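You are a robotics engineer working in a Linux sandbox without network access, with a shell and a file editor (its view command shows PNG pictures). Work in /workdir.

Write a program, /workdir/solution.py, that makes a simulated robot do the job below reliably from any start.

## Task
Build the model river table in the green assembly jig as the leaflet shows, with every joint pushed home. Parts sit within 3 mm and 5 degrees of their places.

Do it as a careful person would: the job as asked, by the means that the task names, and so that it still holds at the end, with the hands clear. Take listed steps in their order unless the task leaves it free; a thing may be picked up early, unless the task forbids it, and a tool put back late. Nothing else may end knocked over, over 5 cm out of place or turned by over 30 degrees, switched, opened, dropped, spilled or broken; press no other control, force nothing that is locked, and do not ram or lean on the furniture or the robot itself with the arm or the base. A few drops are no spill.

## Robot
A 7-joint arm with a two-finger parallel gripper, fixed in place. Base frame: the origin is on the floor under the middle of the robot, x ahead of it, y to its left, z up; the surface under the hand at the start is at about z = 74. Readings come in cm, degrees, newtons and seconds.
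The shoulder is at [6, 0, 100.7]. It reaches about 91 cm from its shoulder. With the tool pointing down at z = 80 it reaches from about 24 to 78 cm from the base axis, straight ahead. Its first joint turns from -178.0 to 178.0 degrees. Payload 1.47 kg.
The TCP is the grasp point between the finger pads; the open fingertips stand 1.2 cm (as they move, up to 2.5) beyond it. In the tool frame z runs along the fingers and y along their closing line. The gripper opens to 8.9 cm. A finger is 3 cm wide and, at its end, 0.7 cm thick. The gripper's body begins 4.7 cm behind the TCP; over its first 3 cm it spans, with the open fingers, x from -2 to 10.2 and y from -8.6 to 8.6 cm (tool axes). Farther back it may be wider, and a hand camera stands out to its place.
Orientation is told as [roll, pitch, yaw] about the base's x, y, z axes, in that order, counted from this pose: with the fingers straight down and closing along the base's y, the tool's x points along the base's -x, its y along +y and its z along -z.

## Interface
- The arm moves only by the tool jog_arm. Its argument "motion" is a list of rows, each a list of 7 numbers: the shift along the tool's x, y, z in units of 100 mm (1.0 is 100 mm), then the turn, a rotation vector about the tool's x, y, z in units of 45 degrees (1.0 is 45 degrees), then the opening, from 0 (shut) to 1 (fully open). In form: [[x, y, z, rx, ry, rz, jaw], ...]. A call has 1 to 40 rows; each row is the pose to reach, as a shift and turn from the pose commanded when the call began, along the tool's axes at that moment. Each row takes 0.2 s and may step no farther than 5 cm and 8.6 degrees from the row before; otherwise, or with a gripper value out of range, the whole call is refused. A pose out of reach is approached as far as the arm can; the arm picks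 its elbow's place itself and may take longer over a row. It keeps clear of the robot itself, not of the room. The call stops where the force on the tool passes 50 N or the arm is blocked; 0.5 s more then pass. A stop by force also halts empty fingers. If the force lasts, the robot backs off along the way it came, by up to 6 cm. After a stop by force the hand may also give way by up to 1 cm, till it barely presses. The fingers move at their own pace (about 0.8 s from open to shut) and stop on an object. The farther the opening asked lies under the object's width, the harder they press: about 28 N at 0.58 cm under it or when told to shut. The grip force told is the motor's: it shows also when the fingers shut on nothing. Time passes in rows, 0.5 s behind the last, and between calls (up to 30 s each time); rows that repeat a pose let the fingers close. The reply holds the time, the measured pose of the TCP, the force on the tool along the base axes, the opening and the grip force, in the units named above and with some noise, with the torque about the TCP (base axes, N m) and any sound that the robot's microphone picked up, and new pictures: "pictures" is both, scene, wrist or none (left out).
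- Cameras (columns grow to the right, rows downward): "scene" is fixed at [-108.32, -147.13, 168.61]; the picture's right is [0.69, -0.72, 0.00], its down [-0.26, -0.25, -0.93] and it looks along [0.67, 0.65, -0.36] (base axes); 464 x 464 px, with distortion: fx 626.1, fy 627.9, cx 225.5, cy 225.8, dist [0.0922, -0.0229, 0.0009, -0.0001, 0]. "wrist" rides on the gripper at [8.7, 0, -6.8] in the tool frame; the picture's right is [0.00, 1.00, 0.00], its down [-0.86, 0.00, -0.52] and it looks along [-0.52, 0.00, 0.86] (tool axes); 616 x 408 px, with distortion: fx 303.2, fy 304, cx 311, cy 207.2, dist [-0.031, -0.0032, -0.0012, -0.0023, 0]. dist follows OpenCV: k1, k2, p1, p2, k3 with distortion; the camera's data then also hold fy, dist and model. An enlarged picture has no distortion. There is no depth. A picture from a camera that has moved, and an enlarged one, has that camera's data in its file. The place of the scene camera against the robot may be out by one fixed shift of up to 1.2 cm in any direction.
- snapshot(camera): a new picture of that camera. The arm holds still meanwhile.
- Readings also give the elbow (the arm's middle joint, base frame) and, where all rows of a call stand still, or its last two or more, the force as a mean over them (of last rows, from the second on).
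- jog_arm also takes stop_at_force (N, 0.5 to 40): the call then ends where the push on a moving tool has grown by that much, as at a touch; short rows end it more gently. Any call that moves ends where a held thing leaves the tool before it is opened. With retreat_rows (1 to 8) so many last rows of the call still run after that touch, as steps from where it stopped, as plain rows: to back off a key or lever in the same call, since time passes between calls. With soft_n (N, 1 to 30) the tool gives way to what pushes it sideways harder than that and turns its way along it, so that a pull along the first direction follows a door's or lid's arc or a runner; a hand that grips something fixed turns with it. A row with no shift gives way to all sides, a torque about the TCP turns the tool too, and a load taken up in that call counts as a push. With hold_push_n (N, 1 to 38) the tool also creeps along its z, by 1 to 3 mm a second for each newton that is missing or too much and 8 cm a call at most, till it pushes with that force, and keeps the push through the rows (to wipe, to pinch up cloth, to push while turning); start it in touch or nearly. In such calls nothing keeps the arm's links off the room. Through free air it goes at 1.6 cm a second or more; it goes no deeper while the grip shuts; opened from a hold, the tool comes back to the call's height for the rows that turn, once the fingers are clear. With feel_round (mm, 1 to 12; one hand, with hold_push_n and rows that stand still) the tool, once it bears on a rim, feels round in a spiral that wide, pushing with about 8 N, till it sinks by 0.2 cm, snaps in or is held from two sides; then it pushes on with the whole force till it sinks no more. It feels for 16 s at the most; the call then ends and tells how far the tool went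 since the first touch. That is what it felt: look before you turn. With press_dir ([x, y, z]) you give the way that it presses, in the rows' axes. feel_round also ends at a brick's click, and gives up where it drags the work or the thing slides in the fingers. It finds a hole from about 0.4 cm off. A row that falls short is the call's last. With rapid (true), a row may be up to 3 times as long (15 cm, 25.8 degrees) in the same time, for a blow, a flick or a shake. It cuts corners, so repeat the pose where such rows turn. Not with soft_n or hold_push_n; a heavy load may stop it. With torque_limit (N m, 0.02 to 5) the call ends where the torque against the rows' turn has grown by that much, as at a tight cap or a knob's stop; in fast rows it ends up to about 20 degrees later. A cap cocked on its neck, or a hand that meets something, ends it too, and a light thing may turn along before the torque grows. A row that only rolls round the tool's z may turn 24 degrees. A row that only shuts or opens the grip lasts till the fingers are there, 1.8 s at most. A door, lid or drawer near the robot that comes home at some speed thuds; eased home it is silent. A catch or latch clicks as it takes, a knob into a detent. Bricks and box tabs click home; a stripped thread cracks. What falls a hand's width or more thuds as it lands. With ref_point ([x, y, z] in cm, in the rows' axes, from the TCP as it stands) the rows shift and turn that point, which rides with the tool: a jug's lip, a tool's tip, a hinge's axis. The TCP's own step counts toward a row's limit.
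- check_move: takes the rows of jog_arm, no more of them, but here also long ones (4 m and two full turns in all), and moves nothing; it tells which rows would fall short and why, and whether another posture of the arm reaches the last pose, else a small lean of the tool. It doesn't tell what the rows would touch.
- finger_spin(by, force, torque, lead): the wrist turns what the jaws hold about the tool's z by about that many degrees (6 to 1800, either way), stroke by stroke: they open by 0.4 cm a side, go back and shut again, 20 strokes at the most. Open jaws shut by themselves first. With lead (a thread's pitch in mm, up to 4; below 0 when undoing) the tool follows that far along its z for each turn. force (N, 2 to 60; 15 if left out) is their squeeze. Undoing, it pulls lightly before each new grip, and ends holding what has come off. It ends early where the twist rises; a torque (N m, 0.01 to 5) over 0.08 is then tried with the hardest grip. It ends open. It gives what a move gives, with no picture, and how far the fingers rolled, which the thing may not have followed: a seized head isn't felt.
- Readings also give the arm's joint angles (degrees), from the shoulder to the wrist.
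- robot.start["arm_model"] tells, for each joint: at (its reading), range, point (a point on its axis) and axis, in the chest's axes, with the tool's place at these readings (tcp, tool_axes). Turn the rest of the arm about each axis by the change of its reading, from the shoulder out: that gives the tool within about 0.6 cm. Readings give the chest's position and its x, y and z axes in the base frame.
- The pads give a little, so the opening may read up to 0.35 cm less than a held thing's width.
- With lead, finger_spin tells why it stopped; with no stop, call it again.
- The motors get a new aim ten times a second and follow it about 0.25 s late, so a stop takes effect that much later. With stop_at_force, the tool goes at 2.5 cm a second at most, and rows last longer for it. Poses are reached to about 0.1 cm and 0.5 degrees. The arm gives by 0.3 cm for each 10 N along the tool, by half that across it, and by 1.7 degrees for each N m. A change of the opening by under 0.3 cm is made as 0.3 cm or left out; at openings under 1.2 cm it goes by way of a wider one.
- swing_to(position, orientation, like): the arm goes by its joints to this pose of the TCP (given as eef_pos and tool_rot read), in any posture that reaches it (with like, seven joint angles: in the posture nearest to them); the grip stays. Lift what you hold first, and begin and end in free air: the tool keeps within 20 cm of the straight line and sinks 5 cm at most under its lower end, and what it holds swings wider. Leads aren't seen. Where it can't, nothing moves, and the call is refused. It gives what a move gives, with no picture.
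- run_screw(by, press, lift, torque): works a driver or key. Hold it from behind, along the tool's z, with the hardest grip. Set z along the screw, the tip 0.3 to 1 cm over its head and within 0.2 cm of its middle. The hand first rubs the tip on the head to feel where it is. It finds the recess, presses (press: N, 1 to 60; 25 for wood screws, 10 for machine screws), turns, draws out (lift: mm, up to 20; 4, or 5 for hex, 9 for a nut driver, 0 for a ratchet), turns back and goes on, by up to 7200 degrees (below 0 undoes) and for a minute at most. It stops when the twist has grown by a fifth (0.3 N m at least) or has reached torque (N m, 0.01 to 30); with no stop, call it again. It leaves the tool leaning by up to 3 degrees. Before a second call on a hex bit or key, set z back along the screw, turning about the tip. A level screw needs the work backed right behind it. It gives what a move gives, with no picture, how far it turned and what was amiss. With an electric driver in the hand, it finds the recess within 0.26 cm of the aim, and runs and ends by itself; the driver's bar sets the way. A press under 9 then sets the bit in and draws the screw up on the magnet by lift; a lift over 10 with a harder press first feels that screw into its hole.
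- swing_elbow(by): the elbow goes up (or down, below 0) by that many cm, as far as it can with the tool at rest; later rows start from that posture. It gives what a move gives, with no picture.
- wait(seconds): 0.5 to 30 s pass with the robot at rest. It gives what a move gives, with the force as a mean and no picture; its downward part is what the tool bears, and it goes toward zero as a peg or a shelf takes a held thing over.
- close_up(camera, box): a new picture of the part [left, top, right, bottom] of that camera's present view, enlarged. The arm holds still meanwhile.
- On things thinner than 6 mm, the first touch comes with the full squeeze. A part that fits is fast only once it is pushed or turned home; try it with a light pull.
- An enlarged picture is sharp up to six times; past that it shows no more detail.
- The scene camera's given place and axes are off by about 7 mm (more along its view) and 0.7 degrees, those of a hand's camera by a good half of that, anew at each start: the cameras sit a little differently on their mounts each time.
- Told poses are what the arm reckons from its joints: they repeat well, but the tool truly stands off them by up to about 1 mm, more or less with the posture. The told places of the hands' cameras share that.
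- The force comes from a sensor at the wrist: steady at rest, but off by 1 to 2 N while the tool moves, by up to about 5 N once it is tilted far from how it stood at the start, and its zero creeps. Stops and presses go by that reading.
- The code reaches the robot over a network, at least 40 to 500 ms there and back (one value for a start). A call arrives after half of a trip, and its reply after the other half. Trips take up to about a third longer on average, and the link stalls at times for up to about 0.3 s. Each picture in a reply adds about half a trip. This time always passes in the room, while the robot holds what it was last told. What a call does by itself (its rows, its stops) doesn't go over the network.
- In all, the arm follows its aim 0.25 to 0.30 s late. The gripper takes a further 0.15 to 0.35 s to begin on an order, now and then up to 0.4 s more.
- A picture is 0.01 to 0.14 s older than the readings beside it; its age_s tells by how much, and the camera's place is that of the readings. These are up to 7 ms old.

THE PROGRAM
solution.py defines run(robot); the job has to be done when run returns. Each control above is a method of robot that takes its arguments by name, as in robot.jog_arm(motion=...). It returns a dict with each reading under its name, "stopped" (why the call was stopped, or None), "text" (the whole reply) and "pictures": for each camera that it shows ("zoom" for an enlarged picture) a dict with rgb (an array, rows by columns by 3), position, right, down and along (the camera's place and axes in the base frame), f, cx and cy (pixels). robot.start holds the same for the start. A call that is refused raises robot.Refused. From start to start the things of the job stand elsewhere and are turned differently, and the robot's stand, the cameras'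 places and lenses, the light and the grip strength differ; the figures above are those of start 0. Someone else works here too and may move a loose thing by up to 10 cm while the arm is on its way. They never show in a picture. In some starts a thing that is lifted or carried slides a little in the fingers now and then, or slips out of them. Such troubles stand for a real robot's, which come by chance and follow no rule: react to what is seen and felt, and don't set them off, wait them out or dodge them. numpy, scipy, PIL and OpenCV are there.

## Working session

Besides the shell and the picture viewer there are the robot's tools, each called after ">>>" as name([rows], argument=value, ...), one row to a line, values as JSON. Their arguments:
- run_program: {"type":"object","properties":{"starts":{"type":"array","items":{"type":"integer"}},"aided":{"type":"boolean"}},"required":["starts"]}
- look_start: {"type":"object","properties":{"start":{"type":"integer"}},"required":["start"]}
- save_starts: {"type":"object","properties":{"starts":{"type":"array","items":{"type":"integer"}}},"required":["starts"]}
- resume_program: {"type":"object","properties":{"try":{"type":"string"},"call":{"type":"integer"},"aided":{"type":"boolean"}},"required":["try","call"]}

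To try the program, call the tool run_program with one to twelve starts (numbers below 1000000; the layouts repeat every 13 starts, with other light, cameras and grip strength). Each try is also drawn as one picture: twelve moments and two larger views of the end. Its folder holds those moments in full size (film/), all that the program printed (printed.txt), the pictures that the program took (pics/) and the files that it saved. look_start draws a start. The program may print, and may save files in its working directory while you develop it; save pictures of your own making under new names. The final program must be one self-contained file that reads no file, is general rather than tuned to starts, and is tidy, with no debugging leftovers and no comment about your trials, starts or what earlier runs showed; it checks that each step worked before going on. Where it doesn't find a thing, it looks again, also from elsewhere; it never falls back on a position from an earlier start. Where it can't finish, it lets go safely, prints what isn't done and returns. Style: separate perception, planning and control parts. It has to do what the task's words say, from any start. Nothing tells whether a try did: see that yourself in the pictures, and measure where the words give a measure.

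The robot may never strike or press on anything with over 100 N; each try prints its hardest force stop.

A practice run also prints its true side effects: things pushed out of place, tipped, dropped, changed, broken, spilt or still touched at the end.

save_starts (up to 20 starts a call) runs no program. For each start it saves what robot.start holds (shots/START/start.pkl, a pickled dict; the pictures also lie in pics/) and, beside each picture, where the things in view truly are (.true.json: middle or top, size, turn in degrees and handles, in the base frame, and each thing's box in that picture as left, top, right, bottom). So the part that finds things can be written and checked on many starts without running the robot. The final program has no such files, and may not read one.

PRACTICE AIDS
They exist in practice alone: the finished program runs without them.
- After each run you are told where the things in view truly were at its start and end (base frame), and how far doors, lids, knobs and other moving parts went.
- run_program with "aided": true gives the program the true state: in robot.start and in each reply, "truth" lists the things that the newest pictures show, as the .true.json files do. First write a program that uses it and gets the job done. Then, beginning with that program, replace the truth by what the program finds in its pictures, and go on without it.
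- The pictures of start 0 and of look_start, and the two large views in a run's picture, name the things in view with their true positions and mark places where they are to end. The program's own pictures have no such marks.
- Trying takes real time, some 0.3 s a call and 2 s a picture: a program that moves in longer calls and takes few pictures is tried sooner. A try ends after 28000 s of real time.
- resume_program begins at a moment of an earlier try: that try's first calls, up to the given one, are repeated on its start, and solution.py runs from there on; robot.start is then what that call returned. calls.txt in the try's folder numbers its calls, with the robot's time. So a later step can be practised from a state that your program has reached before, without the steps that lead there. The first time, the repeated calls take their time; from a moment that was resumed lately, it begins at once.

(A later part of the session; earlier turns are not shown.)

```bash
cd /workdir; cat src/00_head.py src/10_models.py src/15_kinds.py
```

```text
"""Builds the model river table in the green jig, in the order of the leaflet.

Lengths are in cm, angles in degrees, forces in N; a pose is a 4 x 4 matrix.
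Parts: geometry, models, perception, planning, control, and the job itself.
"""
import collections
import copy
import itertools
from dataclasses import dataclass
from typing import NamedTuple

import cv2
import numpy as np
from scipy import ndimage
from scipy.interpolate import CubicSpline
from scipy.optimize import least_squares
from scipy.spatial import ConvexHull
from scipy.spatial.transform import Rotation


class Trouble(Exception):
    """A step did not work out."""


# ======================================================================================
# Geometry
# ======================================================================================

def make_pose(position=(0, 0, 0), rotation=None):
    pose = np.eye(4)
    pose[:3, 3] = position
    if rotation is not None:
        pose[:3, :3] = rotation
    return pose


def shift(x=0.0, y=0.0, z=0.0):
    return make_pose((x, y, z))


def turn(x=0.0, y=0.0, z=0.0):
    """The pose turned by this rotation vector."""
    return make_pose(rotation=cv2.Rodrigues(np.radians([x, y, z], dtype=float))[0])


def invert(pose):
    return np.linalg.inv(pose)


def carry(pose, points):
    return np.asarray(points, float) @ pose[:3, :3].T + pose[:3, 3]


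def rotation_vector(pose):
    return Rotation.from_matrix(pose[:3, :3]).as_rotvec(degrees=True)


def twist_of(pose):
    """Shift and rotation vector of a pose, as six numbers."""
    return np.r_[pose[:3, 3], rotation_vector(pose)]


def pose_of(twist):
    return shift(*twist[:3]) @ turn(*twist[3:])


def difference(first, second):
    """Distance and angle between two poses."""
    twist = twist_of(invert(first) @ second)
    return np.linalg.norm(twist[:3]), np.linalg.norm(twist[3:])


def between(first, second, step, angle_step=7.5):
    """Evenly spaced poses after the first, up to the second."""
    twist = twist_of(invert(first) @ second)
    count = int(max(1, np.ceil(np.linalg.norm(twist[:3]) / step - 1e-6), np.ceil(np.linalg.norm(twist[3:]) / angle_step)))
    return [first @ pose_of(twist * k / count) for k in range(1, count + 1)]


def heading(vector):
    return np.degrees(np.arctan2(vector[1], vector[0]))


def wrap(angle):
    return (angle + 180.0) % 360.0 - 180.0


def unit(vectors):
    return vectors / (np.linalg.norm(vectors, axis=-1, keepdims=True) + 1e-12)


def box_corners(low, high):
    return np.array(list(itertools.product(*zip(low, high))), float)


class Boxes:
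    """A set of oriented boxes."""

    def __init__(self, centres, axes, halves):
        self.centres = np.reshape(centres, (-1, 3))
        self.axes = np.reshape(axes, (-1, 3, 3))
        self.halves = np.reshape(halves, (-1, 3))

    @classmethod
    def spanning(cls, spans):
        """Upright boxes, each given by two opposite corners."""
        spans = np.reshape(np.array(spans, float), (-1, 2, 3))
        return cls(spans.mean(1), np.tile(np.eye(3), (len(spans), 1, 1)), np.abs(spans[:, 1] - spans[:, 0]) / 2)

    @classmethod
    def joined(cls, sets):
        sets = list(sets) or [cls.spanning([])]
        return cls(*(np.concatenate([getattr(s, name) for s in sets]) for name in ("centres", "axes", "halves")))

    def at(self, pose):
        return Boxes(carry(pose, self.centres), pose[:3, :3] @ self.axes, self.halves)

    def grown(self, margin):
        return Boxes(self.centres, self.axes, self.halves + margin)

    def corners(self):
        signs = box_corners((-1, -1, -1), (1, 1, 1))
        return (self.centres[:, None] + np.einsum("nij,nkj->nki", self.axes, signs * self.halves[:, None])).reshape(-1, 3)

    def gap_to(self, other, far=6.0):
        """The least gap between the two sets along a separating axis; below 0 they overlap."""
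        apart = other.centres[None] - self.centres[:, None]
        radii = np.linalg.norm(self.halves, axis=1)[:, None] + np.linalg.norm(other.halves, axis=1)
        i, j = np.nonzero(np.linalg.norm(apart, axis=2) - radii < far)
        if not len(i):
            return far
        a, b = self.axes[i].transpose(0, 2, 1), other.axes[j].transpose(0, 2, 1)
        crossed = np.cross(a[:, :, None], b[:, None]).reshape(-1, 9, 3)
        axes = np.concatenate([a, b, unit(crossed)], axis=1)
        reach = (np.abs(axes @ self.axes[i]) @ self.halves[i][:, :, None]
                 + np.abs(axes @ other.axes[j]) @ other.halves[j][:, :, None])
        gaps = (np.abs(axes @ apart[i, j][:, :, None]) - reach)[..., 0]
        gaps[:, 6:][np.linalg.norm(crossed, axis=2) < 1e-3] = -np.inf
        return min(far, gaps.max(1).min())

    def first_hit(self, eye, rays):
        """After how many of its lengths each ray from the eye meets a box."""
        hit = np.full(len(rays), np.inf)
        for centre, axes, half in zip(self.centres, self.axes, self.halves):
            start, ray = (eye - centre) @ axes, rays @ axes + 1e-9
            first, second = (-half - start) / ray, (half - start) / ray
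            enter, leave = np.minimum(first, second).max(1), np.maximum(first, second).min(1)
            hit = np.where((enter < leave) & (enter > 0), np.minimum(hit, enter), hit)
        return hit

    def hide(self, eye, points):
        """Which of the points lie behind or in a box, seen from the eye."""
        return self.first_hit(eye, points - eye) < 1


# ======================================================================================
# Models: the parts, the jig and the hand. A part's x runs along it, z up from its foot.
# ======================================================================================

class Shape:
    """A solid made of convex pieces, with sample points on its sharp edges."""

    def __init__(self, pieces, spans, circles=(), spacing=0.2):
        hulls = [ConvexHull(piece) for piece in pieces]
        self.pieces = [hull.points[hull.vertices] for hull in hulls]
        self.planes = [np.unique(hull.equations.round(7), axis=0) for hull in hulls]
        self.boxes = spans if isinstance(spans, Boxes) else Boxes.spanning(spans)
        self.vertices = np.concatenate(self.pieces)
        self.centre = (self.vertices.min(0) + self.vertices.max(0)) / 2
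        self.size = np.ptp(self.vertices, axis=0)
        self.spacing = spacing
        self.bases = self._stable_faces()
        points, tangents = self._sharp(*self._sample_edges(hulls))
        for centre, radius in circles:
            angles = np.linspace(0, 2 * np.pi, 24, endpoint=False)
            spokes = np.c_[np.cos(angles), np.sin(angles), 0 * angles]
            points = np.r_[points, centre + radius * spokes]
            tangents = np.r_[tangents, np.cross([0, 0, 1], spokes)]
        self.points, self.tangents = points, tangents

    def _stable_faces(self):
        """The outward normals of the faces on which the solid can rest."""
        planes = np.unique(ConvexHull(self.vertices).equations.round(6), axis=0)
        normals, offsets, middle = planes[:, :3], planes[:, 3], self.filling(1000, np.random.default_rng(0)).mean(0)
        under = middle - normals * (normals @ middle + offsets)[:, None]
        return normals[(under @ normals.T + offsets < 1e-3).all(1)]

    def _sample_edges(self, hulls):
        points, tangents = [], []
        for hull in hulls:
            for face, neighbours in enumerate(hull.neighbors):
                for corner, other in enumerate(neighbours):
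                    if other < face or hull.equations[face, :3] @ hull.equations[other, :3] > 0.95:
                        continue
                    start, end = hull.points[np.delete(hull.simplices[face], corner)]
                    count = int(round(np.linalg.norm(end - start) / self.spacing))
                    for k in range(count):
                        points.append(start + (end - start) * (k + 0.5) / count)
                        tangents.append(unit(end - start))
        return np.array(points), np.array(tangents)

    def _sharp(self, points, tangents):
        """Leaves out the seams between pieces, where the solid fills half or all of a small ring."""
        first = unit(np.cross(tangents, [0.31, 0.53, 0.79]))
        second = np.cross(tangents, first)
        angles = np.linspace(0, 2 * np.pi, 72, endpoint=False)[:, None]
        ring = points[:, None] + 0.01 * (np.cos(angles) * first[:, None] + np.sin(angles) * second[:, None])
        inside = np.zeros(ring.shape[:2], bool)
        for piece, planes in zip(self.pieces, self.planes):
            near = ((points > piece.min(0) - 0.02) & (points < piece.max(0) + 0.02)).all(1)
            inside[near] |= (ring[near] @ planes[:, :3].T + planes[:, 3] < 1e-6).all(2)
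        filled = inside.mean(1)
        keep = (np.abs(filled - 0.5) > 0.05) & (filled < 0.95)
        _, distinct = np.unique(points[keep].round(3), axis=0, return_index=True)
        return points[keep][distinct], tangents[keep][distinct]

    def filling(self, count, random):
        """Points spread through the solid."""
        points = self.centre + self.size * random.uniform(-0.5, 0.5, (8 * count, 3))
        return points[np.any([(points @ planes[:, :3].T + planes[:, 3] < 0).all(1) for planes in self.planes], axis=0)][:count]

    def hide(self, eye, points):
        """Which of the points the solid hides from the eye; both in the shape's own frame."""
        hidden = np.zeros(len(points), bool)
        rays = eye - points
        least = 0.012 / np.linalg.norm(rays, axis=1)
        for planes in self.planes:
            rate = rays @ planes[:, :3].T + 1e-12
            when = -(points @ planes[:, :3].T + planes[:, 3] + 1e-3) / rate
            enter = np.where(rate < 0, when, 0.0).max(1)
            leave = np.where(rate > 0, when, 1.0).min(1)
            hidden |= leave - np.maximum(enter, 0.0) > least
        return hidden


def strip(left, right, low, high, left_top=None, right_top=None, chamfer=0.0):
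    """Convex pieces between two lines in plan; the top lines, if given, make a chamfer."""
    levels = [(left, low), (right, low), (left, high - chamfer), (right, high - chamfer),
              (left if left_top is None else left_top, high), (right if right_top is None else right_top, high)]
    return [np.array([[*line[k], z] for line, z in levels for k in (i, i + 1)]) for i in range(len(left) - 1)]


def rectangle(x0, x1, half, inset=0.0):
    x0, x1, half = x0 + inset, x1 - inset, half - inset
    return [(x0, -half), (x1, -half), (x1, half), (x0, half), (x0, -half)]


def block(x0, x1, half, low, high, chamfer=0.0):
    levels = ((0.0, low), (0.0, high - chamfer), (chamfer, high))
    return [np.array([[x, y, z] for inset, z in levels for x, y in rectangle(x0, x1, half, inset)])]


def frame(outer, hole, low, high, chamfer=0.0, open_end=False):
    """A block with a rectangular hole; an open end, towards -x, is left without a chamfer."""
    top = rectangle(outer[0] - chamfer * open_end, *outer[1:], chamfer)
    return strip(rectangle(*outer), rectangle(*hole), low, high, top, rectangle(*hole, -chamfer), chamfer)


def plate(profile, half):
    return [np.array([[x, y, z] for x, z in profile for y in (-half, half)])]


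def peg(x, radius, low, high):
    angles = np.linspace(0, 2 * np.pi, 24, endpoint=False)
    return [np.array([[x + radius * np.cos(a), radius * np.sin(a), z] for a in angles for z in (low, high)])]


def mirrored(pieces, axis=0):
    flip = np.where(np.arange(3) == axis, -1, 1)
    return list(pieces) + [np.array(piece) * flip for piece in pieces]


TRESTLE = 9.5                   # from the jig's middle to each foot, leg and bearer
MORTISE = (1.37, 2.83, 0.63)
DOWEL = 5.2
JIG_PLATE = 0.9
JIG_SCREWS = np.array([[x, y, 0.05] for x in (-4.5, 4.5) for y in (-6.6, 6.6)])
RIVER_BANK = CubicSpline(np.arange(-15, 15.1, 1.5),
                         [2.74, 2.70, 2.40, 1.93, 1.47, 1.12, 0.99, 1.11, 1.43, 1.82, 2.17,
                          2.40, 2.49, 2.46, 2.39, 2.30, 2.19, 2.07, 1.91, 1.68, 1.40])
BANK_STEPS = np.linspace(-15, 15, 41)
BANK_SPANS = np.linspace(-15, 15, 21)


def foot_shape():
    half = (plate([(3.6, 1.2), (6, 1.2), (6, 1.6), (3.6, 2.54)], 1.3)
            + frame((0.83, 3.6, 1.3), MORTISE, 1.2, 2.6, 0.06))
    return Shape(block(-6, 6, 1.3, 0, 1.2) + mirrored(half),
                 [[(-6, -1.3, 0), (6, 1.3, 1.6)], [(-4.8, -1.3, 1.6), (4.8, 1.3, 2.6)]])


def rail_shape():
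    pieces = block(-12, 12, 0.8, 0.7, 2.05, 0.04) + block(-8.15, 8.15, 0.8, 0, 0.7)
    return Shape(pieces + mirrored(block(10.85, 12, 0.8, 0, 0.7)), [[(-12, -0.8, 0), (12, 0.8, 2.05)]])


def leg_shape():
    half = (block(1.4, 2.8, 0.6, 0, 1.35) + plate([(0.83, 4.3), (2.8, 4.3), (2.8, 9.8), (0.91, 9.8), (0.83, 9.72)], 0.6)
             + block(1.4, 2.8, 0.6, 9.8, 11.38, 0.05)
            + plate([(2.8, 5.4), (4.7, 9.1), (4.7, 9.8), (2.8, 9.8)], 0.6))
    spans = [[(0.83, -0.6, 4.3), (2.8, 0.6, 9.85)], [(2.8, -0.6, 6.2), (4.7, 0.6, 9.85)],
             [(1.4, -0.6, 9.85), (2.8, 0.6, 11.35)], [(1.4, -0.6, 0), (2.8, 0.6, 1.35)]]
    return Shape(block(-2.8, 2.8, 0.6, 1.35, 4.3) + mirrored(half),
                 [[(-2.8, -0.6, 1.35), (2.8, 0.6, 4.3)]] + mirrored(spans))


def stretcher_shape():
    end = frame((8.87, 13.5, 0.8), (10.05, 11.53, 0.39), 0, 2.2)
    return Shape(block(-8.87, 8.87, 1.2, 0, 2.2) + mirrored(end),
                 [[(-8.87, -1.2, 0), (8.87, 1.2, 2.2)], [(-13.5, -0.8, 0), (13.5, 0.8, 2.2)]])


def wedge_shape():
    return Shape(plate([(-0.5, 0), (0.5, 0), (0.85, 5.2), (-0.85, 5.2)], 0.35),
                 [[(-0.85, -0.35, 0), (0.85, 0.35, 5.2)]], spacing=0.1)


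def bearer_shape():
    half = frame((0, 6.8, 1.3), MORTISE, 0, 1.6, 0.06, open_end=True) + peg(DOWEL, 0.39, 1.6, 3.1)
    rims = [((x, 0, z), radius) for x in (-DOWEL, DOWEL) for z, radius in ((3.1, 0.4), (3.2, 0.3))]
    pegs = mirrored([[(DOWEL - 0.4, -0.4, 1.6), (DOWEL + 0.4, 0.4, 3.2)]])
    return Shape(mirrored(half), [[(-6.8, -1.3, 0), (6.8, 1.3, 1.6)]] + pegs, rims)


def bank_spans(lower, upper):
    return [[(a, min(lower(a), lower(b)), 0), (b, max(upper(a), upper(b)), 1.6)]
            for a, b in zip(BANK_SPANS, BANK_SPANS[1:])]


def walnut_shape():
    """Its origin lies midway between its two holes."""
    def live_edge(x):
        return RIVER_BANK(x) + 0.05 - DOWEL
    straight, live = np.c_[BANK_STEPS, np.full(len(BANK_STEPS), 2.2)], np.c_[BANK_STEPS, live_edge(BANK_STEPS)]
    pieces = strip(straight, live, 0, 1.6, None, live + [0, 0.12], 0.12)
    holes = [((x, 0, 1.6), 0.44) for x in (-TRESTLE, TRESTLE)]
    return Shape(pieces, bank_spans(live_edge, lambda x: 2.2), holes, spacing=0.25)


def river_shape():
    pieces = strip(np.c_[BANK_STEPS, RIVER_BANK(BANK_STEPS)], np.c_[BANK_STEPS, -RIVER_BANK(-BANK_STEPS)], 0, 1.6)
    return Shape(pieces, bank_spans(lambda x: -RIVER_BANK(-x), RIVER_BANK), spacing=0.25)


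def jig_shape():
    """Its origin lies in the middle of the plate's top."""
    def wall(half, start, end):
        return [(TRESTLE - half, start), (TRESTLE - half, end), (TRESTLE + half, end), (TRESTLE + half, start)]
    pocket = strip(wall(2.55, 3, 7.25), wall(1.35, 3, 6.05), 0, 0.6, wall(2.43, 3.12, 7.13), wall(1.47, 3.12, 6.17), 0.12)
    walls = mirrored(mirrored([[(TRESTLE - 2.55, 3, 0), (TRESTLE + 2.55, 7.25, 0.6)]]), 1)
    return Shape(block(-14, 14, 8, -JIG_PLATE, 0) + mirrored(mirrored(pocket), 1),
                 [[(-14, -8, -JIG_PLATE), (14, 8, 0)]] + walls, spacing=0.3)


def holder_shape():
    return Shape(block(-10, 10, 4, 0, 2), [[(-10, -4, 0), (10, 4, 2)]], spacing=0.3)


def leaflet_shape():
    """Its origin lies in the middle of its lower edge; it leans back towards +y."""
    board = np.array([[x, y + back, z] for x in (-21, 21) for y, z in ((0, 0), (13.4, 26.5)) for back in (0, 0.3)])
    slab = Boxes.spanning([[(-21, 0, 0), (21, 6, 29.7)]]).at(turn(x=-26.8))
    return Shape([board], Boxes.joined([slab, Boxes.spanning([[(-21, 11, 0), (21, 19.3, 21)]])]), spacing=0.6)


FULL_GAP = 8.89
FINGERS_DOWN = make_pose(rotation=np.diag([-1.0, 1.0, -1.0]))
CAMERA_MOUNT = make_pose((8.649, 0, -6.762), Rotation.from_euler("xyz", [-31.137, 0, 90], degrees=True).as_matrix())


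def fingertip(gap):
    """How far the fingertips stand beyond the TCP at this opening."""
    return np.sqrt(5.5 ** 2 - (gap / 2 - 0.895) ** 2) - 3.004


def finger_boxes(gap):
    pad, tip = gap / 2, fingertip(gap)
    return Boxes.spanning(mirrored([[(-1.55, pad, tip - 3.9), (1.55, pad + 0.7, tip)],
                                    [(-0.85, pad, tip - 3.9), (0.85, pad + 1.35, tip - 0.75)],
                                    [(-1.5, pad, -6), (1.5, pad + 2.0, tip - 3.9)],
                                    [(-0.9, pad, -6), (0.9, pad + 3.0, tip - 4.6)],
                                    [(-0.9, pad, -9), (0.9, min(pad + 5.3, 8.9), tip - 5.3)]], 1))


PALM = Boxes.spanning([[(-2.3, -5.2, -8), (3.3, 5.2, -4.7)], [(-4, -5.2, -16), (4, 5.2, -8)],
                       [(-5.9, -1.8, -12.4), (-3, 1.8, -8.1)], [(-4.2, -4.2, -30), (4.2, 4.2, -16)],
                       [(-1.1, -5.8, -18.4), (1.1, 5.8, -16.2)]])
CAMERA_BODY = Boxes.spanning([[(7.6, -1.8, -10.3), (11.2, 1.8, -6.3)], [(3.5, -1.2, -13.2), (8.8, 1.2, -8.8)]])


def hand_boxes(gap):
    return Boxes.joined([finger_boxes(gap), PALM.grown(0.2), CAMERA_BODY.grown(0.3)])


@dataclass(frozen=True, eq=False)
class Kind:
    name: str
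    shape: Shape
    material: str
    symmetric: bool = True      # the same after half a turn about its z


FOOT = Kind("foot", foot_shape(), "cherry")
RAIL = Kind("foot rail", rail_shape(), "cherry")
LEG = Kind("leg", leg_shape(), "maple")
STRETCHER = Kind("stretcher", stretcher_shape(), "maple")
WEDGE = Kind("wedge", wedge_shape(), "padauk")
BEARER = Kind("bearer", bearer_shape(), "cherry")
WALNUT = Kind("walnut half", walnut_shape(), "walnut", symmetric=False)
RIVER = Kind("river", river_shape(), "resin")
JIG = Kind("jig", jig_shape(), "green")
HOLDER = Kind("slotted block", holder_shape(), "oak")
LEAFLET = Kind("leaflet", leaflet_shape(), "paper", symmetric=False)
BENCH = 74.0
```

```bash
cd /workdir; cat src/70_hand.py src/80_job.py src/90_run.py
```

```text
class Hand:
    """Moves the hand, and the part in it, among the things on the bench."""
    STRETCH = 13                # rows of a long way after which the elbow and the hold are checked
    NUDGES = ((0, 0), (0, 0), (0.1, 0), (-0.1, 0), (0, 0.1), (0, -0.1), (0.17, 0.12), (-0.17, -0.12), (0.17, -0.12), (-0.17, 0.12))

    def __init__(self, arm, eye, planner):
        self.arm, self.eye, self.planner, self.world = arm, eye, planner, planner.world
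        self.held = None        # the part in the fingers,
        self.hold = None        # its pose in the tool's frame,
        self.width = 0.0        # its width between them,
        self.origin = None      # and the pose that it was taken from

    def move(self, poses, **options):
        """Tells whether the move ran to its end."""
        ended = self.arm.follow(poses, **options)
        self.check_hold(ended)
        return ended

    def line(self, goal, step, **options):
        return self.move(between(self.arm.aim, goal, step), **options)

    def check_hold(self, ended=True):
        if self.held is None:
            return
        if not ended:
            self.arm.rest(3)
        self.held.pose = self.arm.pose @ self.hold
        if self.arm.gap < 0.5 * self.width:
            thing, self.held = self.held, None
            thing.lost = True
            raise Trouble(f"the {thing.kind.name} slipped out of the fingers")

    def travel(self, goal):
        gap, load = (self.width, self.held.kind.shape.boxes.at(self.hold)) if self.held else (self.arm.opening, None)
        route = self.planner.route(self.arm.aim, goal, gap, self.world.obstacles(self.held), load)
        if route is None:
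            raise Trouble("there is no clear way")
        across, down = route
        for first in range(0, len(across), self.STRETCH):
            ended = self.move(across[first:first + self.STRETCH]) and self.arm.raise_elbow(15 if across[first + self.STRETCH:] else 2)
            self.check_hold(ended)
            if not ended:
                raise Trouble("a move was stopped on the way")
        if not self.move(down):
            raise Trouble("a move was stopped on the way down")

    def withdraw(self, distance=4.0):
        """Backs out along the fingers, or else straight up, as far as there is room."""
        start, obstacles = self.arm.aim, self.world.obstacles(self.held)
        ways = [between(start, goal, 1.0) for goal in (backed(start, distance), shift(z=distance) @ start, backed(start, distance / 2))]
        self.move(max(ways, key=lambda way: min(0.08, *(self.planner.room(pose, self.arm.gap, obstacles) for pose in way))))

    def take(self, thing, grip, opening):
        """Takes a part and lifts it a little."""
        arm, goal, name = self.arm, thing.pose @ grip.tool, thing.kind.name
        arm.set_opening(opening)
        self.travel(backed(goal, 4))
        arrived = self.line(goal, 0.5, stop_at_force=8)
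        fit = refit(thing, [self.eye.look()], self.world.others(thing), IN_PLACE, 0.4)
        log("at grip", name, grip.cost, opening, arrived, twist_of(invert(goal) @ arm.pose), fit.support, fit.weakest, twist_of(invert(thing.pose) @ fit.pose))
        if arrived and fit.sound:
            arm.set_opening(0)
            log("shut", arm.gap, grip.width, arm.reading["gripper_force"], arm.reading["contact_force"])
            if -0.45 < arm.gap - grip.width < opening - grip.width - 0.2:
                return self.lift(thing, grip)
            arm.set_opening(opening)
        if fit.sound:
            thing.misses += (goal @ shift(z=fingertip(grip.width)),)
        self.withdraw()
        thing.lost = True
        raise Trouble(f"the fingers missed the {name}")

    def lift(self, thing, grip):
        """Lifts a gripped part a little; if it can't be seen there, or has nearly slid out, it is put back."""
        arm, start = self.arm, self.arm.aim
        self.held, self.width, self.origin = thing, arm.gap, thing.pose
        self.hold = invert(arm.pose) @ thing.pose @ grip.settling
        self.line(shift(z=2.0) @ start, 0.5, stop_at_force=20)
        if self.measure_hold() and bite(thing.kind, invert(self.hold), self.width) > min(0.6, 0.6 * bite(thing.kind, grip.shut, grip.width)):
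            return
        self.line(start, 0.15, stop_at_force=4)
        self.release()
        thing.lost = True
        raise Trouble(f"the {thing.kind.name} is not held well")

    def measure_hold(self):
        """Finds how the part sits in the fingers; tells whether the pictures showed it."""
        thing, wide = self.held, self.eye.look()
        self.check_hold()
        thing.pose, others = wide.tool @ self.hold, self.world.others(thing)
        shots = self.eye.photograph([thing], others, wide=wide)
        fit = fit_held(thing, wide.tool, shots, others)
        keep("hold", thing, self.world, shots, fit)
        log("hold", twist_of(invert(wide.tool) @ fit.pose @ invert(self.hold)), fit.support, fit.weakest)
        if fit.sound:
            thing.pose, self.hold = fit.pose, invert(wide.tool) @ fit.pose
        return fit.sound

    def lower(self, poses, force, step=0.15):
        """Takes the held part through the poses, till it meets something."""
        tools = [self.arm.aim] + [pose @ invert(self.hold) for pose in poses]
        return self.move([tool for a, b in zip(tools, tools[1:]) for tool in between(a, b, step, 0.5)], stop_at_force=force)

    def release(self):
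        thing, obstacles = self.held, self.world.obstacles(self.held)
        self.held = None
        self.arm.set_opening(self.planner.opening(self.arm.aim, self.width, obstacles, (0.9, 0.6, 0.45)) or self.width + 0.6)
        self.withdraw()
        return thing

    def confirm_hold(self, step, seat):
        if not (self.measure_hold() and self.planner.can_fit(step, seat, invert(self.hold), self.width, self.world.obstacles(self.held), -0.1)):
            raise Trouble(f"the {step.kind.name} has shifted in the fingers")

    def insert(self, step, seat):
        """Takes the held part to its joint, puts it in and lets it go."""
        self.travel(self.world.target(step, seat, step.entry + 2.0) @ invert(self.hold))
        if not (self.start_wedge if step.kind is WEDGE else self.sink)(step, seat):
            raise Trouble(f"the {step.kind.name} does not go into its joint")
        self.held.step, self.held.seat = step, seat
        if step.spread:
            self.lower([shift(*self.world.outward(step) * step.spread) @ seat], 4, 0.1)
            self.arm.rest(3)
            log("spread", twist_of(invert(self.world.jig.pose) @ self.arm.pose @ self.hold), self.arm.reading["contact_force"])
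            self.held.pose = shift(*self.world.outward(step) * min(step.spread, 0.08)) @ seat
        if self.world.lean and len(self.world.fitted(WALNUT)) == 2:
            self.world.set_lean(0.0)
            self.lower([self.held.seat], 6, 0.1)
        self.release()

    def sink(self, step, seat):
        """Lowers the held part into its joint; where it meets the rim, it tries again a little aside."""
        world = self.world
        for nudge in self.NUDGES:
            self.confirm_hold(step, seat)
            lowest = release_height(step, invert(self.hold), self.width)
            aside = shift(*world.jig.pose[:3, :2] @ nudge)
            way = [aside @ pose for pose in world.way_in(step, seat, lowest - step.overtravel)]
            self.lower(way[:1], 5, 0.5)
            self.arm.rest(2)
            log("hover", nudge, twist_of(invert(way[0]) @ self.arm.pose @ self.hold))
            self.lower(way[1:], 4)
            height = self.height_over(seat) - lowest
            log("down", height, twist_of(invert(way[-1]) @ self.held.pose), self.arm.reading["contact_force"])
            if height > 0.15 and self.measure_hold():
                height = self.height_over(seat) - lowest
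            if 0.15 < height < min(0.9, step.entry - 0.3):
                self.lower([shift(z=-height - step.overtravel) @ self.held.pose], step.push, 0.1)
                height = self.height_over(seat) - lowest
                log("pushed", height, twist_of(invert(way[-1]) @ self.held.pose), self.arm.reading["contact_force"])
            if height < min(0.9, step.entry - 0.3):
                self.held.pose = shift(z=-lowest) @ self.held.pose
                return True
            self.lower([pose for pose in way[::-1] if pose[2, 3] > self.held.pose[2, 3] + 0.2] + [shift(z=0.7) @ way[0]], 15, 0.4)
        return False

    def start_wedge(self, step, seat):
        """Lowers a wedge till its tip is just past the floor of the leg's notch; it is let go there and pressed afterwards.

        The tip feels its way outward over that floor, so that it passes close to the leg's face. Farther
        out or deeper down, the stiff fingers would force the joint open and the wedge would drop too far.
        """
        world, outward, sideways = self.world, -0.08, [0, 0, 0.05, -0.05, 0, 0.1, -0.1, 0.15, -0.15]
        while sideways and outward < 0.25:
            self.confirm_hold(step, seat)
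            aside = world.outward(step) * outward + world.jig.pose[:3, 1] * sideways[0]
            over = shift(*aside) @ shift(z=step.entry + 0.5) @ world.target(step, seat)
            self.lower([over], 5, 0.5)
            self.trim(over)
            start = self.arm.aim
            log("wedge over", outward, sideways[0], twist_of(invert(world.jig.pose) @ self.arm.pose @ self.hold), self.arm.reading["contact_force"])
            ended = self.line(shift(z=0.6 - self.height_over(seat)) @ start, 0.15, stop_at_force=3)
            self.check_hold(ended=False)
            log("wedge down", ended, twist_of(invert(world.jig.pose) @ self.arm.pose @ self.hold), self.arm.reading["contact_force"])
            if ended and self.height_over(seat) < 0.8:
                return True
            on_stretcher = self.height_over(seat) > 1.5
            outward += 0.035 * (outward < 0 or not on_stretcher)
            sideways = sideways[int(on_stretcher):]
            self.line(shift(z=1.0) @ start, 0.4)
        return False

    def trim(self, pose):
        """Brings the held part's lower end exactly to where this pose has it.

        The arm stops only on a grid of poses; leaning the part a little shifts that grid against its end.
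        """
        trials = []
        for direction in (None, 0, 180, 90, 270, 45, 225, 135, 315, 22, 202, 112, 292):
            lean = np.eye(4) if direction is None else turn(*0.5 * turn(z=direction)[:3, 0])
            self.move([pose @ lean @ invert(self.hold)] * 3)
            trials.append((np.linalg.norm(self.held.pose[:2, 3] - pose[:2, 3]), self.arm.pose))
            if trials[-1][0] < 0.025:
                break
        log("trim", np.array([trial[0] for trial in trials]))
        self.move([min(trials, key=lambda trial: trial[0])[1]] * 3)

    def height_over(self, seat):
        return self.held.middle[2] - carry(seat, self.held.kind.shape.centre)[2]

    def set_down(self, pose):
        self.travel(shift(z=2.0) @ pose @ invert(self.hold))
        self.measure_hold()
        self.lower([shift(z=1.5) @ pose], 5, 0.5)
        self.lower([shift(z=-0.2) @ pose], 4)
        self.held.pose = pose
        self.release()

    def set_down_here(self):
        """Lowers the held part till something bears it, and lets it go."""
        self.lower([shift(z=BENCH - 0.2 - lowest_point(self.held.boxes)) @ self.held.pose], 4, 0.3)
        self.release()

    def park(self):
        self.travel(self.planner.overhead(self.arm.aim))

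    def drag(self, thing, tool, way):
        """Sets the shut fingers on a loose part and draws it over the bench."""
        arm = self.arm
        arm.set_opening(0)
        self.travel(shift(z=1.5) @ tool)
        thing.lost = True
        if not self.line(shift(z=-1.0) @ tool, 0.15, stop_at_force=3):
            log("touch", twist_of(invert(tool) @ arm.pose), arm.reading["contact_force"])
            self.line(way @ arm.aim, 0.5, hold_push_n=4, press_dir=(-arm.aim[2, :3]).tolist())
            log("dragged", twist_of(invert(way @ tool) @ arm.pose), arm.reading["contact_force"])
            arm.aim, thing.pose = arm.pose, way @ thing.pose
        self.line(shift(z=3) @ arm.aim, 0.5)

    def press(self, thing):
        """Presses a fitted part home with the shut fingers, where it stands highest."""
        tops, homes = (carry(pose, thing.step.pads) for pose in (thing.pose, thing.seat))
        for pad in np.argsort(homes[:, 2] - tops[:, 2]):
            height, tool = tops[pad, 2] - homes[pad, 2], self.planner.choose_press(thing, tops[pad])
            if height > 0.12 and tool is not None:
                self.arm.set_opening(0)
                self.travel(shift(z=1.5) @ tool)
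                self.line(shift(z=-height - thing.step.overtravel - 0.1) @ tool, 0.1, stop_at_force=thing.step.push)
                log("pressed", height, self.arm.pose[2, 3] - tool[2, 3], self.arm.reading["contact_force"])
                self.line(shift(z=3) @ tool, 0.5)


# ======================================================================================
# The job
# ======================================================================================

class Job:
    """Works through the leaflet; after a setback it looks again and goes on from what it finds."""
    SETBACKS = 10               # at one step
    MOVES = 8                   # of one part from place to place on the bench

    def __init__(self, robot):
        self.world = World()
        arm = Arm(robot)
        self.planner = Planner(arm.kinematics, self.world)
        self.hand = Hand(arm, Eye(arm), self.planner)
        self.scout = Scout(self.hand)
        self.review_due = False     # all fitted parts have to be looked over before the work goes on

    def build(self):
        """Tells whether the table was finished."""
        setbacks = collections.Counter()
        while max(setbacks.values(), default=0) < self.SETBACKS:
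            try:
                if not self.advance():
                    return True
                checkpoint(self)
            except Exception as error:
                setbacks[len(self.world.open_steps())] += 1
                print(f"Setback: {error}.")
                isinstance(error, Trouble) or log(traceback.format_exc()[-1500:])
                checkpoint(self)
        return False

    def wind_up(self):
        """Sets down whatever is still held, and takes the hand clear of the bench."""
        hand = self.hand
        for action in (self.put_away, hand.set_down_here, hand.park):
            try:
                if hand.held or action == hand.park:
                    action()
            except Exception as error:
                print(f"Setback: {error}.")

    def advance(self):
        """Does the next thing that is due; tells whether there was one."""
        world, steps = self.world, self.world.open_steps()
        lost = [thing for thing in world.things if thing.lost]
        if world.area is None:
            self.scout.survey()
        elif self.hand.held:
            self.put_away()
        elif lost:
            self.scout.search(lost[0])
        elif steps and (seated := world.find_seated()):
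            thing, thing.step, thing.seat = seated
            self.review_due = True
        elif self.review_due and world.fitted():
            self.secure(world.fitted())
            self.review_due = False
        elif not steps:
            return False
        elif thing := self.planner.hemmed_in():
            self.relocate(thing)
        else:
            self.fit(world.next_step())
        return True

    def fit(self, step):
        """Fits a part for the step, or else moves what has to be moved before it can."""
        world, planner = self.world, self.planner
        parts = sorted(world.loose(step.kind), key=lambda thing: planner.kinematics.polar(thing.pose)[0])
        for thing in parts:
            if choice := planner.choose_grip(thing, step):
                log("==== step", self.world.steps.index(step), step.kind.name, "t", self.hand.arm.reading["time_s"])
                self.scout.sight(thing, choice[0])
                if choice := planner.choose_grip(thing, step):
                    grip, opening, seat = choice
                    self.hand.take(thing, grip, opening)
                    self.review_due = True
                    self.hand.insert(step, seat)
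                    self.secure([thing] + (world.fitted(BEARER) if step.kind is WALNUT else []))
                    self.review_due = step.kind in (STRETCHER, WEDGE, RIVER) or (step.kind is BEARER and not world.loose(BEARER))
                    return
        for thing in parts:
            clasp = planner.choose_clasp(thing)
            firm = clasp and not thing.misses and bite(thing.kind, clasp[0].shut, clasp[0].width) > min(0.7, 0.6 * thing.kind.shape.size.min())
            if not firm and thing.moves < self.MOVES // 2 and (drag := planner.choose_drag(thing)):
                log("==== drag", thing.kind.name, drag[1][:2, 3], drag[0][:3, 2], "t", self.hand.arm.reading["time_s"])
                thing.moves += 1
                return self.hand.drag(thing, *drag)
            if clasp:
                return self.relocate(thing)
        for thing in parts:
            if neighbour := planner.in_the_way(thing):
                return self.relocate(neighbour, away_from=[thing])
        parts[0].lost, parts[0].misses = True, ()
        raise Trouble(f"the hand can't get at the {step.kind.name}")

    def relocate(self, thing, away_from=()):
        log("==== relocate", thing.kind.name, "t", self.hand.arm.reading["time_s"])
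        thing.moves += 1
        self.scout.sight(thing, self.planner.choose_clasp(thing)[0])
        clasp = self.planner.choose_clasp(thing)
        if clasp is None or thing.moves > self.MOVES:
            raise Trouble(f"the {thing.kind.name} can't be brought to where it can be taken")
        log("clasp", clasp[0].cost, clasp[1], (thing.pose @ clasp[0].tool)[:3, 2], clasp[0].tool[:3, 3])
        self.hand.take(thing, *clasp)
        self.put_away(away_from)

    def put_away(self, away_from=()):
        """Sets the held part down where it can be taken for its step."""
        hand = self.hand
        spot = self.planner.choose_spot(hand.held, hand.hold, hand.width, away_from)
        log("spot", None if spot is None else twist_of(spot))
        hand.set_down(hand.origin if spot is None else spot)

    def secure(self, things):
        """Checks that fitted parts are home, presses those that stand proud, and gives up those that are out."""
        for thing, fit in zip(things, self.scout.inspect(things)):
            for presses_left in (2, 1, 0):
                if fit.sound:
                    thing.pose = fit.pose
                if not (fit.sound and presses_left and stands_proud(thing)):
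                    break
                self.hand.press(thing)
                fit, = self.scout.inspect([thing])
            if is_missing(fit) or not is_home(thing):
                self.world.loosen(thing)
                thing.lost = not fit.sound
                raise Trouble(f"the {thing.kind.name} is not in its seat")


def run(robot):
    job = Job(robot)
    finished = job.build()
    job.wind_up()
    if finished:
        print("The table is built, and every part was seen in its seat.")
    else:
        print("Not done:", ", ".join(f"fitting a {step.kind.name}" for step in job.world.open_steps()) or "the last check")
```

```bash
cd /workdir; cat src/75_scout.py src/65_eye.py src/60_arm.py
```

```text
class Scout:
    """Takes the camera to where it can see things, and keeps the world's record of them true."""
    ON_THE_BENCH = {FOOT: 2, RAIL: 1, STRETCHER: 1, BEARER: 2, WALNUT: 2, RIVER: 1, HOLDER: 1}
    SAFE_HEIGHT = BENCH + 39

    def __init__(self, hand):
        self.hand, self.arm, self.eye, self.planner, self.world = hand, hand.arm, hand.eye, hand.planner, hand.world

    def overviews(self, azimuths, radius=55):
        """Pictures from high above the bench, in those of these directions from the shoulder that the arm can take."""
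        arm = self.arm
        for azimuth in azimuths:
            point = carry(shift(*arm.kinematics.shoulder[:2], BENCH) @ turn(z=azimuth), (radius, -10, 0))
            goal = view_pose(point, 51, azimuth - 90, 15)
            if self.visit(goal) if arm.aim[2, 3] < self.SAFE_HEIGHT - 0.5 else arm.swing(goal):
                yield self.eye.look()

    def sweep(self, radius, offsets):
        return list(self.overviews(self.arm.kinematics.polar(self.world.jig.pose)[1] + np.array(offsets), radius))

    def find_jig(self):
        start = self.arm.kinematics.polar(self.arm.aim)[1]
        for shot in self.overviews(start + np.array([0, 25, -25, 50, -50, 75, -75, 100, -100])):
            if found := identify(PlanView([shot], self.eye.tint, shot.eye, 45), {JIG: 1}, [], calibrated=False):
                return found[0]
        raise Trouble("the jig is nowhere to be seen")

    def survey(self):
        """Finds the jig, the leaflet and the parts, and measures how the camera sits on the hand."""
        arm, world, eye = self.arm, self.world, self.eye
        arm.set_opening(FULL_GAP)
        self.hand.line(shift(z=max(0, self.SAFE_HEIGHT - arm.aim[2, 3])) @ arm.aim, 3.0)
        jig = world.jig = self.find_jig()
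        plan = PlanView(self.sweep(55, range(-54, 73, 18)), eye.tint, jig.middle, 72)
        jig.pose = (identify(plan, {JIG: 1}, [], calibrated=False) or [jig])[0].pose
        jig.pose = max(jig.pose, jig.pose @ turn(z=180), key=lambda pose: pose[:2, 1] @ jig.middle[:2])
        self.take_stock(plan, calibrated=False)
        self.calibrate()
        for shot in plan.shots:
            shot.pose = shot.told @ eye.mount_error
        self.take_stock(plan, calibrated=True)
        for radius in (53, 42):
            if self.missing():
                plan.shots += self.sweep(radius, range(-81, 100, 18))
                self.take_stock(plan, calibrated=True)
        if self.missing():
            raise Trouble("not found: " + ", ".join(kind.name for kind in self.missing()))
        world.clutter = find_clutter(plan, world.things)
        world.set_bounds()

    def missing(self):
        counts = {kind: count - len(self.world.loose(kind)) for kind, count in self.ON_THE_BENCH.items()}
        return {kind: count for kind, count in counts.items() if count}

    def take_stock(self, plan, calibrated):
        """Lists afresh what the pictures show round the jig."""
        world = self.world
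        world.things = [world.jig] + find_leaflet(plan, world.jig.pose)
        while found := identify(plan, self.missing(), world.things, calibrated):
            world.things += found
        for holder in world.loose(HOLDER):
            world.things += holder_contents(plan.shots, holder, self.eye.tint)

    def calibrate(self):
        """Looks at the jig's four screws from all round, with the jig now to the left and now to the right."""
        jig, eye, views = self.world.jig, self.eye, []
        azimuth, screws = self.arm.kinematics.polar(jig.pose)[1], carry(jig.pose, JIG_SCREWS)
        for turned, distance in ((0, 24), (27, 28), (-14, 22)):
            for yaw, pitch, ahead, aside in ((45, 0, 0, 10), (45, 15, -4, -10), (135, 22, 0, -10), (135, -10, 3, 10),
                                             (225, 22, -4, 10), (225, -10, 3, -10), (315, 0, 3, -10), (315, 15, 0, 10)):
                point = jig.pose[:3, 3] + carry(turn(z=azimuth + yaw + turned), (ahead, aside, 0))
                if self.visit(view_pose(point, distance, azimuth + yaw + turned, pitch)):
                    wide = eye.look()
                    shots = [(eye.enlarge(wide, wide.project(screws[screw])[0], 6), screw) for screw in np.nonzero(wide.sees(screws))[0]]
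                    crosses = [(shot, screw, screw_cross(shot, screws[screw], eye.tint)) for shot, screw in shots]
                    views.append([cross for cross in crosses if cross[2] is not None])
            if sum(map(len, views)) >= 20:
                mount_error, pose, misses = calibrate(views, jig.pose)
                log("calibration", np.median(eye.mount_readings, axis=0), [len(view) for view in views], twist_of(mount_error), twist_of(pose), np.percentile(misses, [50, 80, 100]))
                if (misses < 0.04).sum() >= 19:
                    eye.mount_error, jig.pose, jig.seat = mount_error, pose, pose
                    return
        raise Trouble("the camera could not be measured against the jig")

    def visit(self, pose):
        """Goes to a view pose, if there is room there and a way to it, and spreads the fingers so that they hide little."""
        arm, obstacles = self.arm, self.world.obstacles()
        if (pose is None or min(self.planner.room(pose, gap, obstacles) for gap in (arm.opening, FULL_GAP)) < 0.5
                or not self.planner.route(arm.aim, pose, arm.opening, obstacles)):
            return False
        self.hand.travel(pose)
        arm.set_opening(FULL_GAP)
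        return True

    def sight(self, thing, grip):
        """Measures a loose part closely, from above the grip that is meant for it."""
        goal, others = thing.pose @ grip.tool, self.world.others(thing)
        poses = [self.planner.raised(backed(goal, back), goal[2, 3] + height) for back, height in ((4, 8), (8, 12), (12, 17))]
        if not (any(self.visit(raised[0]) for raised in poses if raised) or any(map(self.visit, self.planner.best_views(thing, 3)))):
            raise Trouble(f"there is no view of the {thing.kind.name}")
        shots = self.eye.photograph([thing], others)
        fit = fit_loose(thing, shots, others)
        keep("sight", thing, self.world, shots, fit)
        log("sight", thing.kind.name, twist_of(invert(thing.pose) @ fit.pose), fit.support, fit.weakest)
        if not fit.sound:
            thing.lost = True
            raise Trouble(f"the {thing.kind.name} is not where it was")
        thing.pose = fit.pose

    def photograph(self, things, poses):
        return [shot for pose in poses if self.visit(pose) for shot in self.eye.photograph(things, self.world.others())]

    def inspect(self, things):
        """Measures fitted parts, a single one from two sides, several from four; in doubt it looks again."""
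        world = self.world
        corners = np.concatenate([thing.boxes.corners() for thing in things])
        middle, size = (corners.min(0) + corners.max(0)) / 2, np.ptp(corners, axis=0).max()
        outer = carry(invert(world.jig.pose), middle)[0]
        views = (((-40, -25), (35, -30), (145, -30), (220, -25)) if len(things) > 1 else ((225, -5), (140, -15)) if outer > 3
                 else ((-45, -5), (40, -15)) if outer < -3 else ((-55, -5), (235, -15)))
        shots = self.photograph(things, [self.planner.viewpoint(middle, 15 + 0.4 * size, pitch, heading(world.jig.pose[:3, 0]) + facing)
                                         for facing, pitch in views])
        if world.lean or (world.fitted(WALNUT) and not world.fitted(RIVER)):
            self.measure_lean(shots)
        fits = []
        for thing in things:
            fit, seen = fit_in_place(thing, shots, world.others(thing)), shots
            if not shows_home(fit, thing) or fit.spread[:3].max() > 0.06:
                log("doubt", thing.kind.name, twist_of(invert(thing.seat) @ fit.pose), fit.support, fit.weakest, fit.seen, fit.spread)
                seen = shots + self.photograph([thing], self.planner.best_views(thing, 2))
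                fit = fit_in_place(thing, seen, world.others(thing))
            keep("inspect", thing, world, seen, fit)
            log("inspect", thing.kind.name, twist_of(invert(world.jig.pose) @ fit.pose @ invert(thing.seat) @ world.jig.pose @ shift(*(thing.step.seat @ shift(*thing.kind.shape.centre))[:3, 3])) - np.r_[(thing.step.seat @ shift(*thing.kind.shape.centre))[:3, 3], 0, 0, 0], fit.support, fit.weakest, fit.seen, fit.spread[:3].max())
            fits.append(fit)
        return fits

    def measure_lean(self, shots):
        """Finds from the bearers how far the trestle has tipped."""
        world, bearers, trials = self.world, self.world.fitted(BEARER), []
        for lean in (0, -2, 2, -4, 4):
            world.set_lean(lean)
            fits = [refit(bearer, shots, world.others(bearer), IN_PLACE, 0.4) for bearer in bearers]
            trials.append((sum(fit.support * fit.weakest for fit in fits), fits))
        fits = max(trials, key=lambda trial: trial[0])[1]
        rises = [np.sign(fit.pose[:3, 0] @ world.jig.pose[:3, 1]) * fit.pose[:3, 0] @ world.jig.pose[:3, 2] for fit in fits if fit.sound]
        world.set_lean(np.degrees(np.mean(rises)) if rises and len(world.fitted(WALNUT)) == 1 else 0.0)
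        log("lean", world.lean, np.degrees(rises), np.array([trial[0] for trial in trials]))
        for bearer, fit in zip(bearers, fits):
            bearer.pose = fit.pose if fit.sound else bearer.pose

    def search(self, thing):
        """Looks for a lost thing round where it was last, then over the whole bench."""
        world = self.world
        self.look_round(thing.middle)
        for radius in (55, 42):
            if not thing.lost:
                return
            shots = self.sweep(radius, range(-81, 100, 18))
            space = SpaceView(shots, self.eye.tint, thing.kind.material, world.others(thing), world.worth_searching, world.jig.middle, 72, 0.7)
            for _ in range(3):
                places = space.places(thing.kind.shape)
                if thing.lost and places and places[0][0] > 0.35:
                    point = carry(places[0][1], thing.kind.shape.centre)
                    log("overview", radius, places[0][0], point)
                    space.clear(point, 6)
                    self.look_round(point)
        if thing.lost:
            raise Trouble(f"the {thing.kind.name} is nowhere to be seen")

    def look_round(self, point):
        """Looks at a place from all sides, for whatever is lost."""
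        point = np.r_[point[:2], BENCH + 2]
        shots = [self.eye.look() for pose in self.planner.views_round(point, 6) if self.visit(pose)]
        self.check_loose(shots, point)
        for thing in sorted(self.world.things, key=lambda thing: thing.kind is not HOLDER):
            if thing.lost:
                self.recognise(thing, shots, point)

    def recognise(self, thing, shots, point):
        """If the pictures seem to show a lost thing near the point, it is measured from close by."""
        world, others = self.world, self.world.others(thing)
        places = SpaceView(shots, self.eye.tint, thing.kind.material, others, world.worth_searching, point, 25, 0.4).places(thing.kind.shape)
        fits = fit_anyhow(thing, places, shots, others)
        keep("search", thing, world, shots, fits[0] if fits else Fit(thing.pose))
        log("search", thing.kind.name, len(shots), [round(place[0], 2) for place in places[:1]], np.array([fit.support for fit in fits[:8]]))
        if not fits or fits[0].support < 0.4:
            return
        found = Thing(thing.kind, fits[0].pose)
        world.things.append(found)
        try:
            shots = self.photograph([found], self.planner.best_views(found, 3))
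        finally:
            world.things.remove(found)
        fit = best_first([fit_loose(Thing(thing.kind, fit.pose), shots, others) for fit in fits[:6]])[0]
        keep("found", thing, world, shots, fit)
        log("found", twist_of(fit.pose @ shift(*thing.kind.shape.centre)), fit.pose[2, :3], fit.support, fit.weakest)
        if fit.sound and fit.weakest > 0.22:
            world.put(thing, fit.pose)

    def check_loose(self, shots, point):
        """Loose things near the point may have been knocked: those that the pictures don't show are lost."""
        for thing in self.world.others():
            if thing.seat is None and thing.kind is not LEAFLET and thing.boxes.gap_to(Boxes.spanning([[point, point]]), 18) < 18:
                fit = fit_loose(thing, shots, self.world.others(thing))
                log("loose", thing.kind.name, fit.support, fit.weakest, fit.seen, difference(fit.pose, thing.pose)[0])
                thing.lost = is_missing(fit)
                thing.pose = fit.pose if fit.sound else thing.pose


class Eye:
    """Takes pictures with the hand camera and measures things in them."""

    def __init__(self, arm):
        self.arm = arm
        self.mount_error = np.eye(4)
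        self.mount_readings = []    # how far the camera's told place on the tool lies from the usual one
        self.tint = bench_tint(self.shot(arm.robot.start["pictures"]["wrist"]))

    def shot(self, picture, enlarged=False):
        if not enlarged:
            self.mount_readings.append(twist_of(invert(self.arm.pose @ CAMERA_MOUNT) @ told_pose(picture)))
        mount = CAMERA_MOUNT @ pose_of(np.median(self.mount_readings, axis=0))
        return Shot(picture, self.mount_error, self.arm.gap, mount, enlarged)

    def look(self):
        self.arm.rest(3, pictures="wrist")
        return self.shot(self.arm.reading["pictures"]["wrist"])

    def enlarge(self, wide, pixel, factor):
        size = np.array(wide.rgb.shape[1::-1], float)
        corner = np.clip(pixel - size / factor / 2, 0, size - size / factor)
        reply = self.arm.robot.close_up(camera="wrist", box=np.r_[corner, corner + size / factor].tolist())
        return self.shot(reply["pictures"]["zoom"], enlarged=True)

    def details(self, wide, points, most):
        """Enlarged pictures that between them show most of the points."""
        pixels, depth = wide.project(points)
        factor = np.clip(np.median(depth) / wide.focal[0] / 0.018, 2, 6)
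        half = np.array(wide.rgb.shape[1::-1]) / factor / 2 * 0.92
        shots, left = [], pixels
        while len(shots) < most and len(left) > 0.08 * len(pixels):
            middles = np.concatenate([left[::5] + half * offset for offset in ((0, 0), (0, 0.8), (0, -0.8), (0.8, 0), (-0.8, 0))])
            inside = (np.abs(left - middles[:, None]) < half).all(2)
            chosen = inside[inside.sum(1).argmax()]
            shots.append(self.enlarge(wide, (left[chosen].min(0) + left[chosen].max(0)) / 2, factor))
            left = left[~chosen]
        return shots

    def photograph(self, things, others, most=3, wide=None):
        """The present view, and enlarged pictures of what it shows of the things."""
        wide = wide or self.look()
        points = np.concatenate([carry(thing.pose, thing.kind.shape.points[visible_edges(thing.kind.shape, thing.pose, wide, occluding(others, thing))])
                                 for thing in things])
        return [wide] + (self.details(wide, points, most) if len(points) >= 8 else [])


# ======================================================================================
# Control
# ======================================================================================

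class Arm:
    """Sends moves to the robot and keeps track of the commanded pose, `aim`."""

    def __init__(self, robot):
        self.robot = robot
        self.kinematics = Kinematics(robot.start)
        self.reading = robot.start
        self.aim = self.pose
        self.opening = min(FULL_GAP, self.gap)

    @property
    def pose(self):
        rotation = Rotation.from_euler("xyz", self.reading["tool_rot"], degrees=True).as_matrix()
        return make_pose(self.reading["eef_pos"], rotation) @ FINGERS_DOWN

    @property
    def gap(self):
        return self.reading["finger_gap"]

    def send(self, poses, **options):
        """One call, with a row for each pose. Tells whether it ran to its end."""
        back = invert(self.aim)
        rows = [np.r_[twist_of(back @ pose) / [10, 10, 10, 45, 45, 45], self.opening / FULL_GAP].tolist() for pose in poses]
        self.reading = self.robot.jog_arm(motion=rows, **{"pictures": "none", **options})
        distance, angle = difference(self.pose, poses[-1])
        ended = not self.reading["stopped"] and distance < 1.5 and angle < 4
        self.aim = poses[-1] if ended else self.nearest_on([self.aim] + poses)
        ended or log("stopped:", self.reading["stopped"], distance, angle, self.reading["contact_force"], self.gap)
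        return ended

    def nearest_on(self, poses):
        """A stopped call leaves the aim on the rows' line, as far along as the tool got."""
        line, reached = [pose for a, b in zip(poses, poses[1:]) for pose in [a] + between(a, b, 0.05, 0.5)], self.pose
        nearest = min(line, key=lambda pose: np.dot(difference(pose, reached), (1, 0.1)))
        return nearest if np.dot(difference(nearest, reached), (1, 0.1)) < 0.5 else reached

    def follow(self, poses, **options):
        """Goes through the poses, in as many calls as that takes."""
        batch = []
        for pose in poses:
            if len(batch) == 40 or (batch and difference(self.aim, pose)[1] > 150):
                if not self.send(batch, **options):
                    return False
                batch = []
            batch.append(pose)
        return self.send(batch, **options)

    def rest(self, rows=2, **options):
        return self.send([self.aim] * rows, **options)

    def set_opening(self, gap):
        if gap != self.opening:
            self.opening = gap
            self.rest(1)
            self.rest(2)

    def swing(self, goal):
        """Goes by the joints, into the posture with the elbow above the line to the hand; tells whether the arm could."""
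        joints = self.kinematics.posture(goal)
        if joints is None:
            return False
        angles = Rotation.from_matrix((goal @ FINGERS_DOWN)[:3, :3]).as_euler("xyz", degrees=True)
        try:
            self.reading = self.robot.swing_to(position=goal[:3, 3].tolist(), orientation=angles.tolist(), like=joints.tolist())
        except self.robot.Refused:
            return False
        self.aim = self.pose if self.reading["stopped"] else goal
        return not self.reading["stopped"]

    def raise_elbow(self, allowed):
        """Rows let the elbow stray aside; beyond the allowed angle it is brought back. Tells whether nothing stopped that."""
        joints = self.kinematics.posture(self.aim)
        if joints is not None and np.abs(wrap(joints - self.reading["joint angles"])).max() > allowed:
            np.abs(wrap(joints - self.reading["joint angles"])).max() > 40 and log("swing by", joints - self.reading["joint angles"])
            self.swing(self.aim)
        return not self.reading["stopped"]
```

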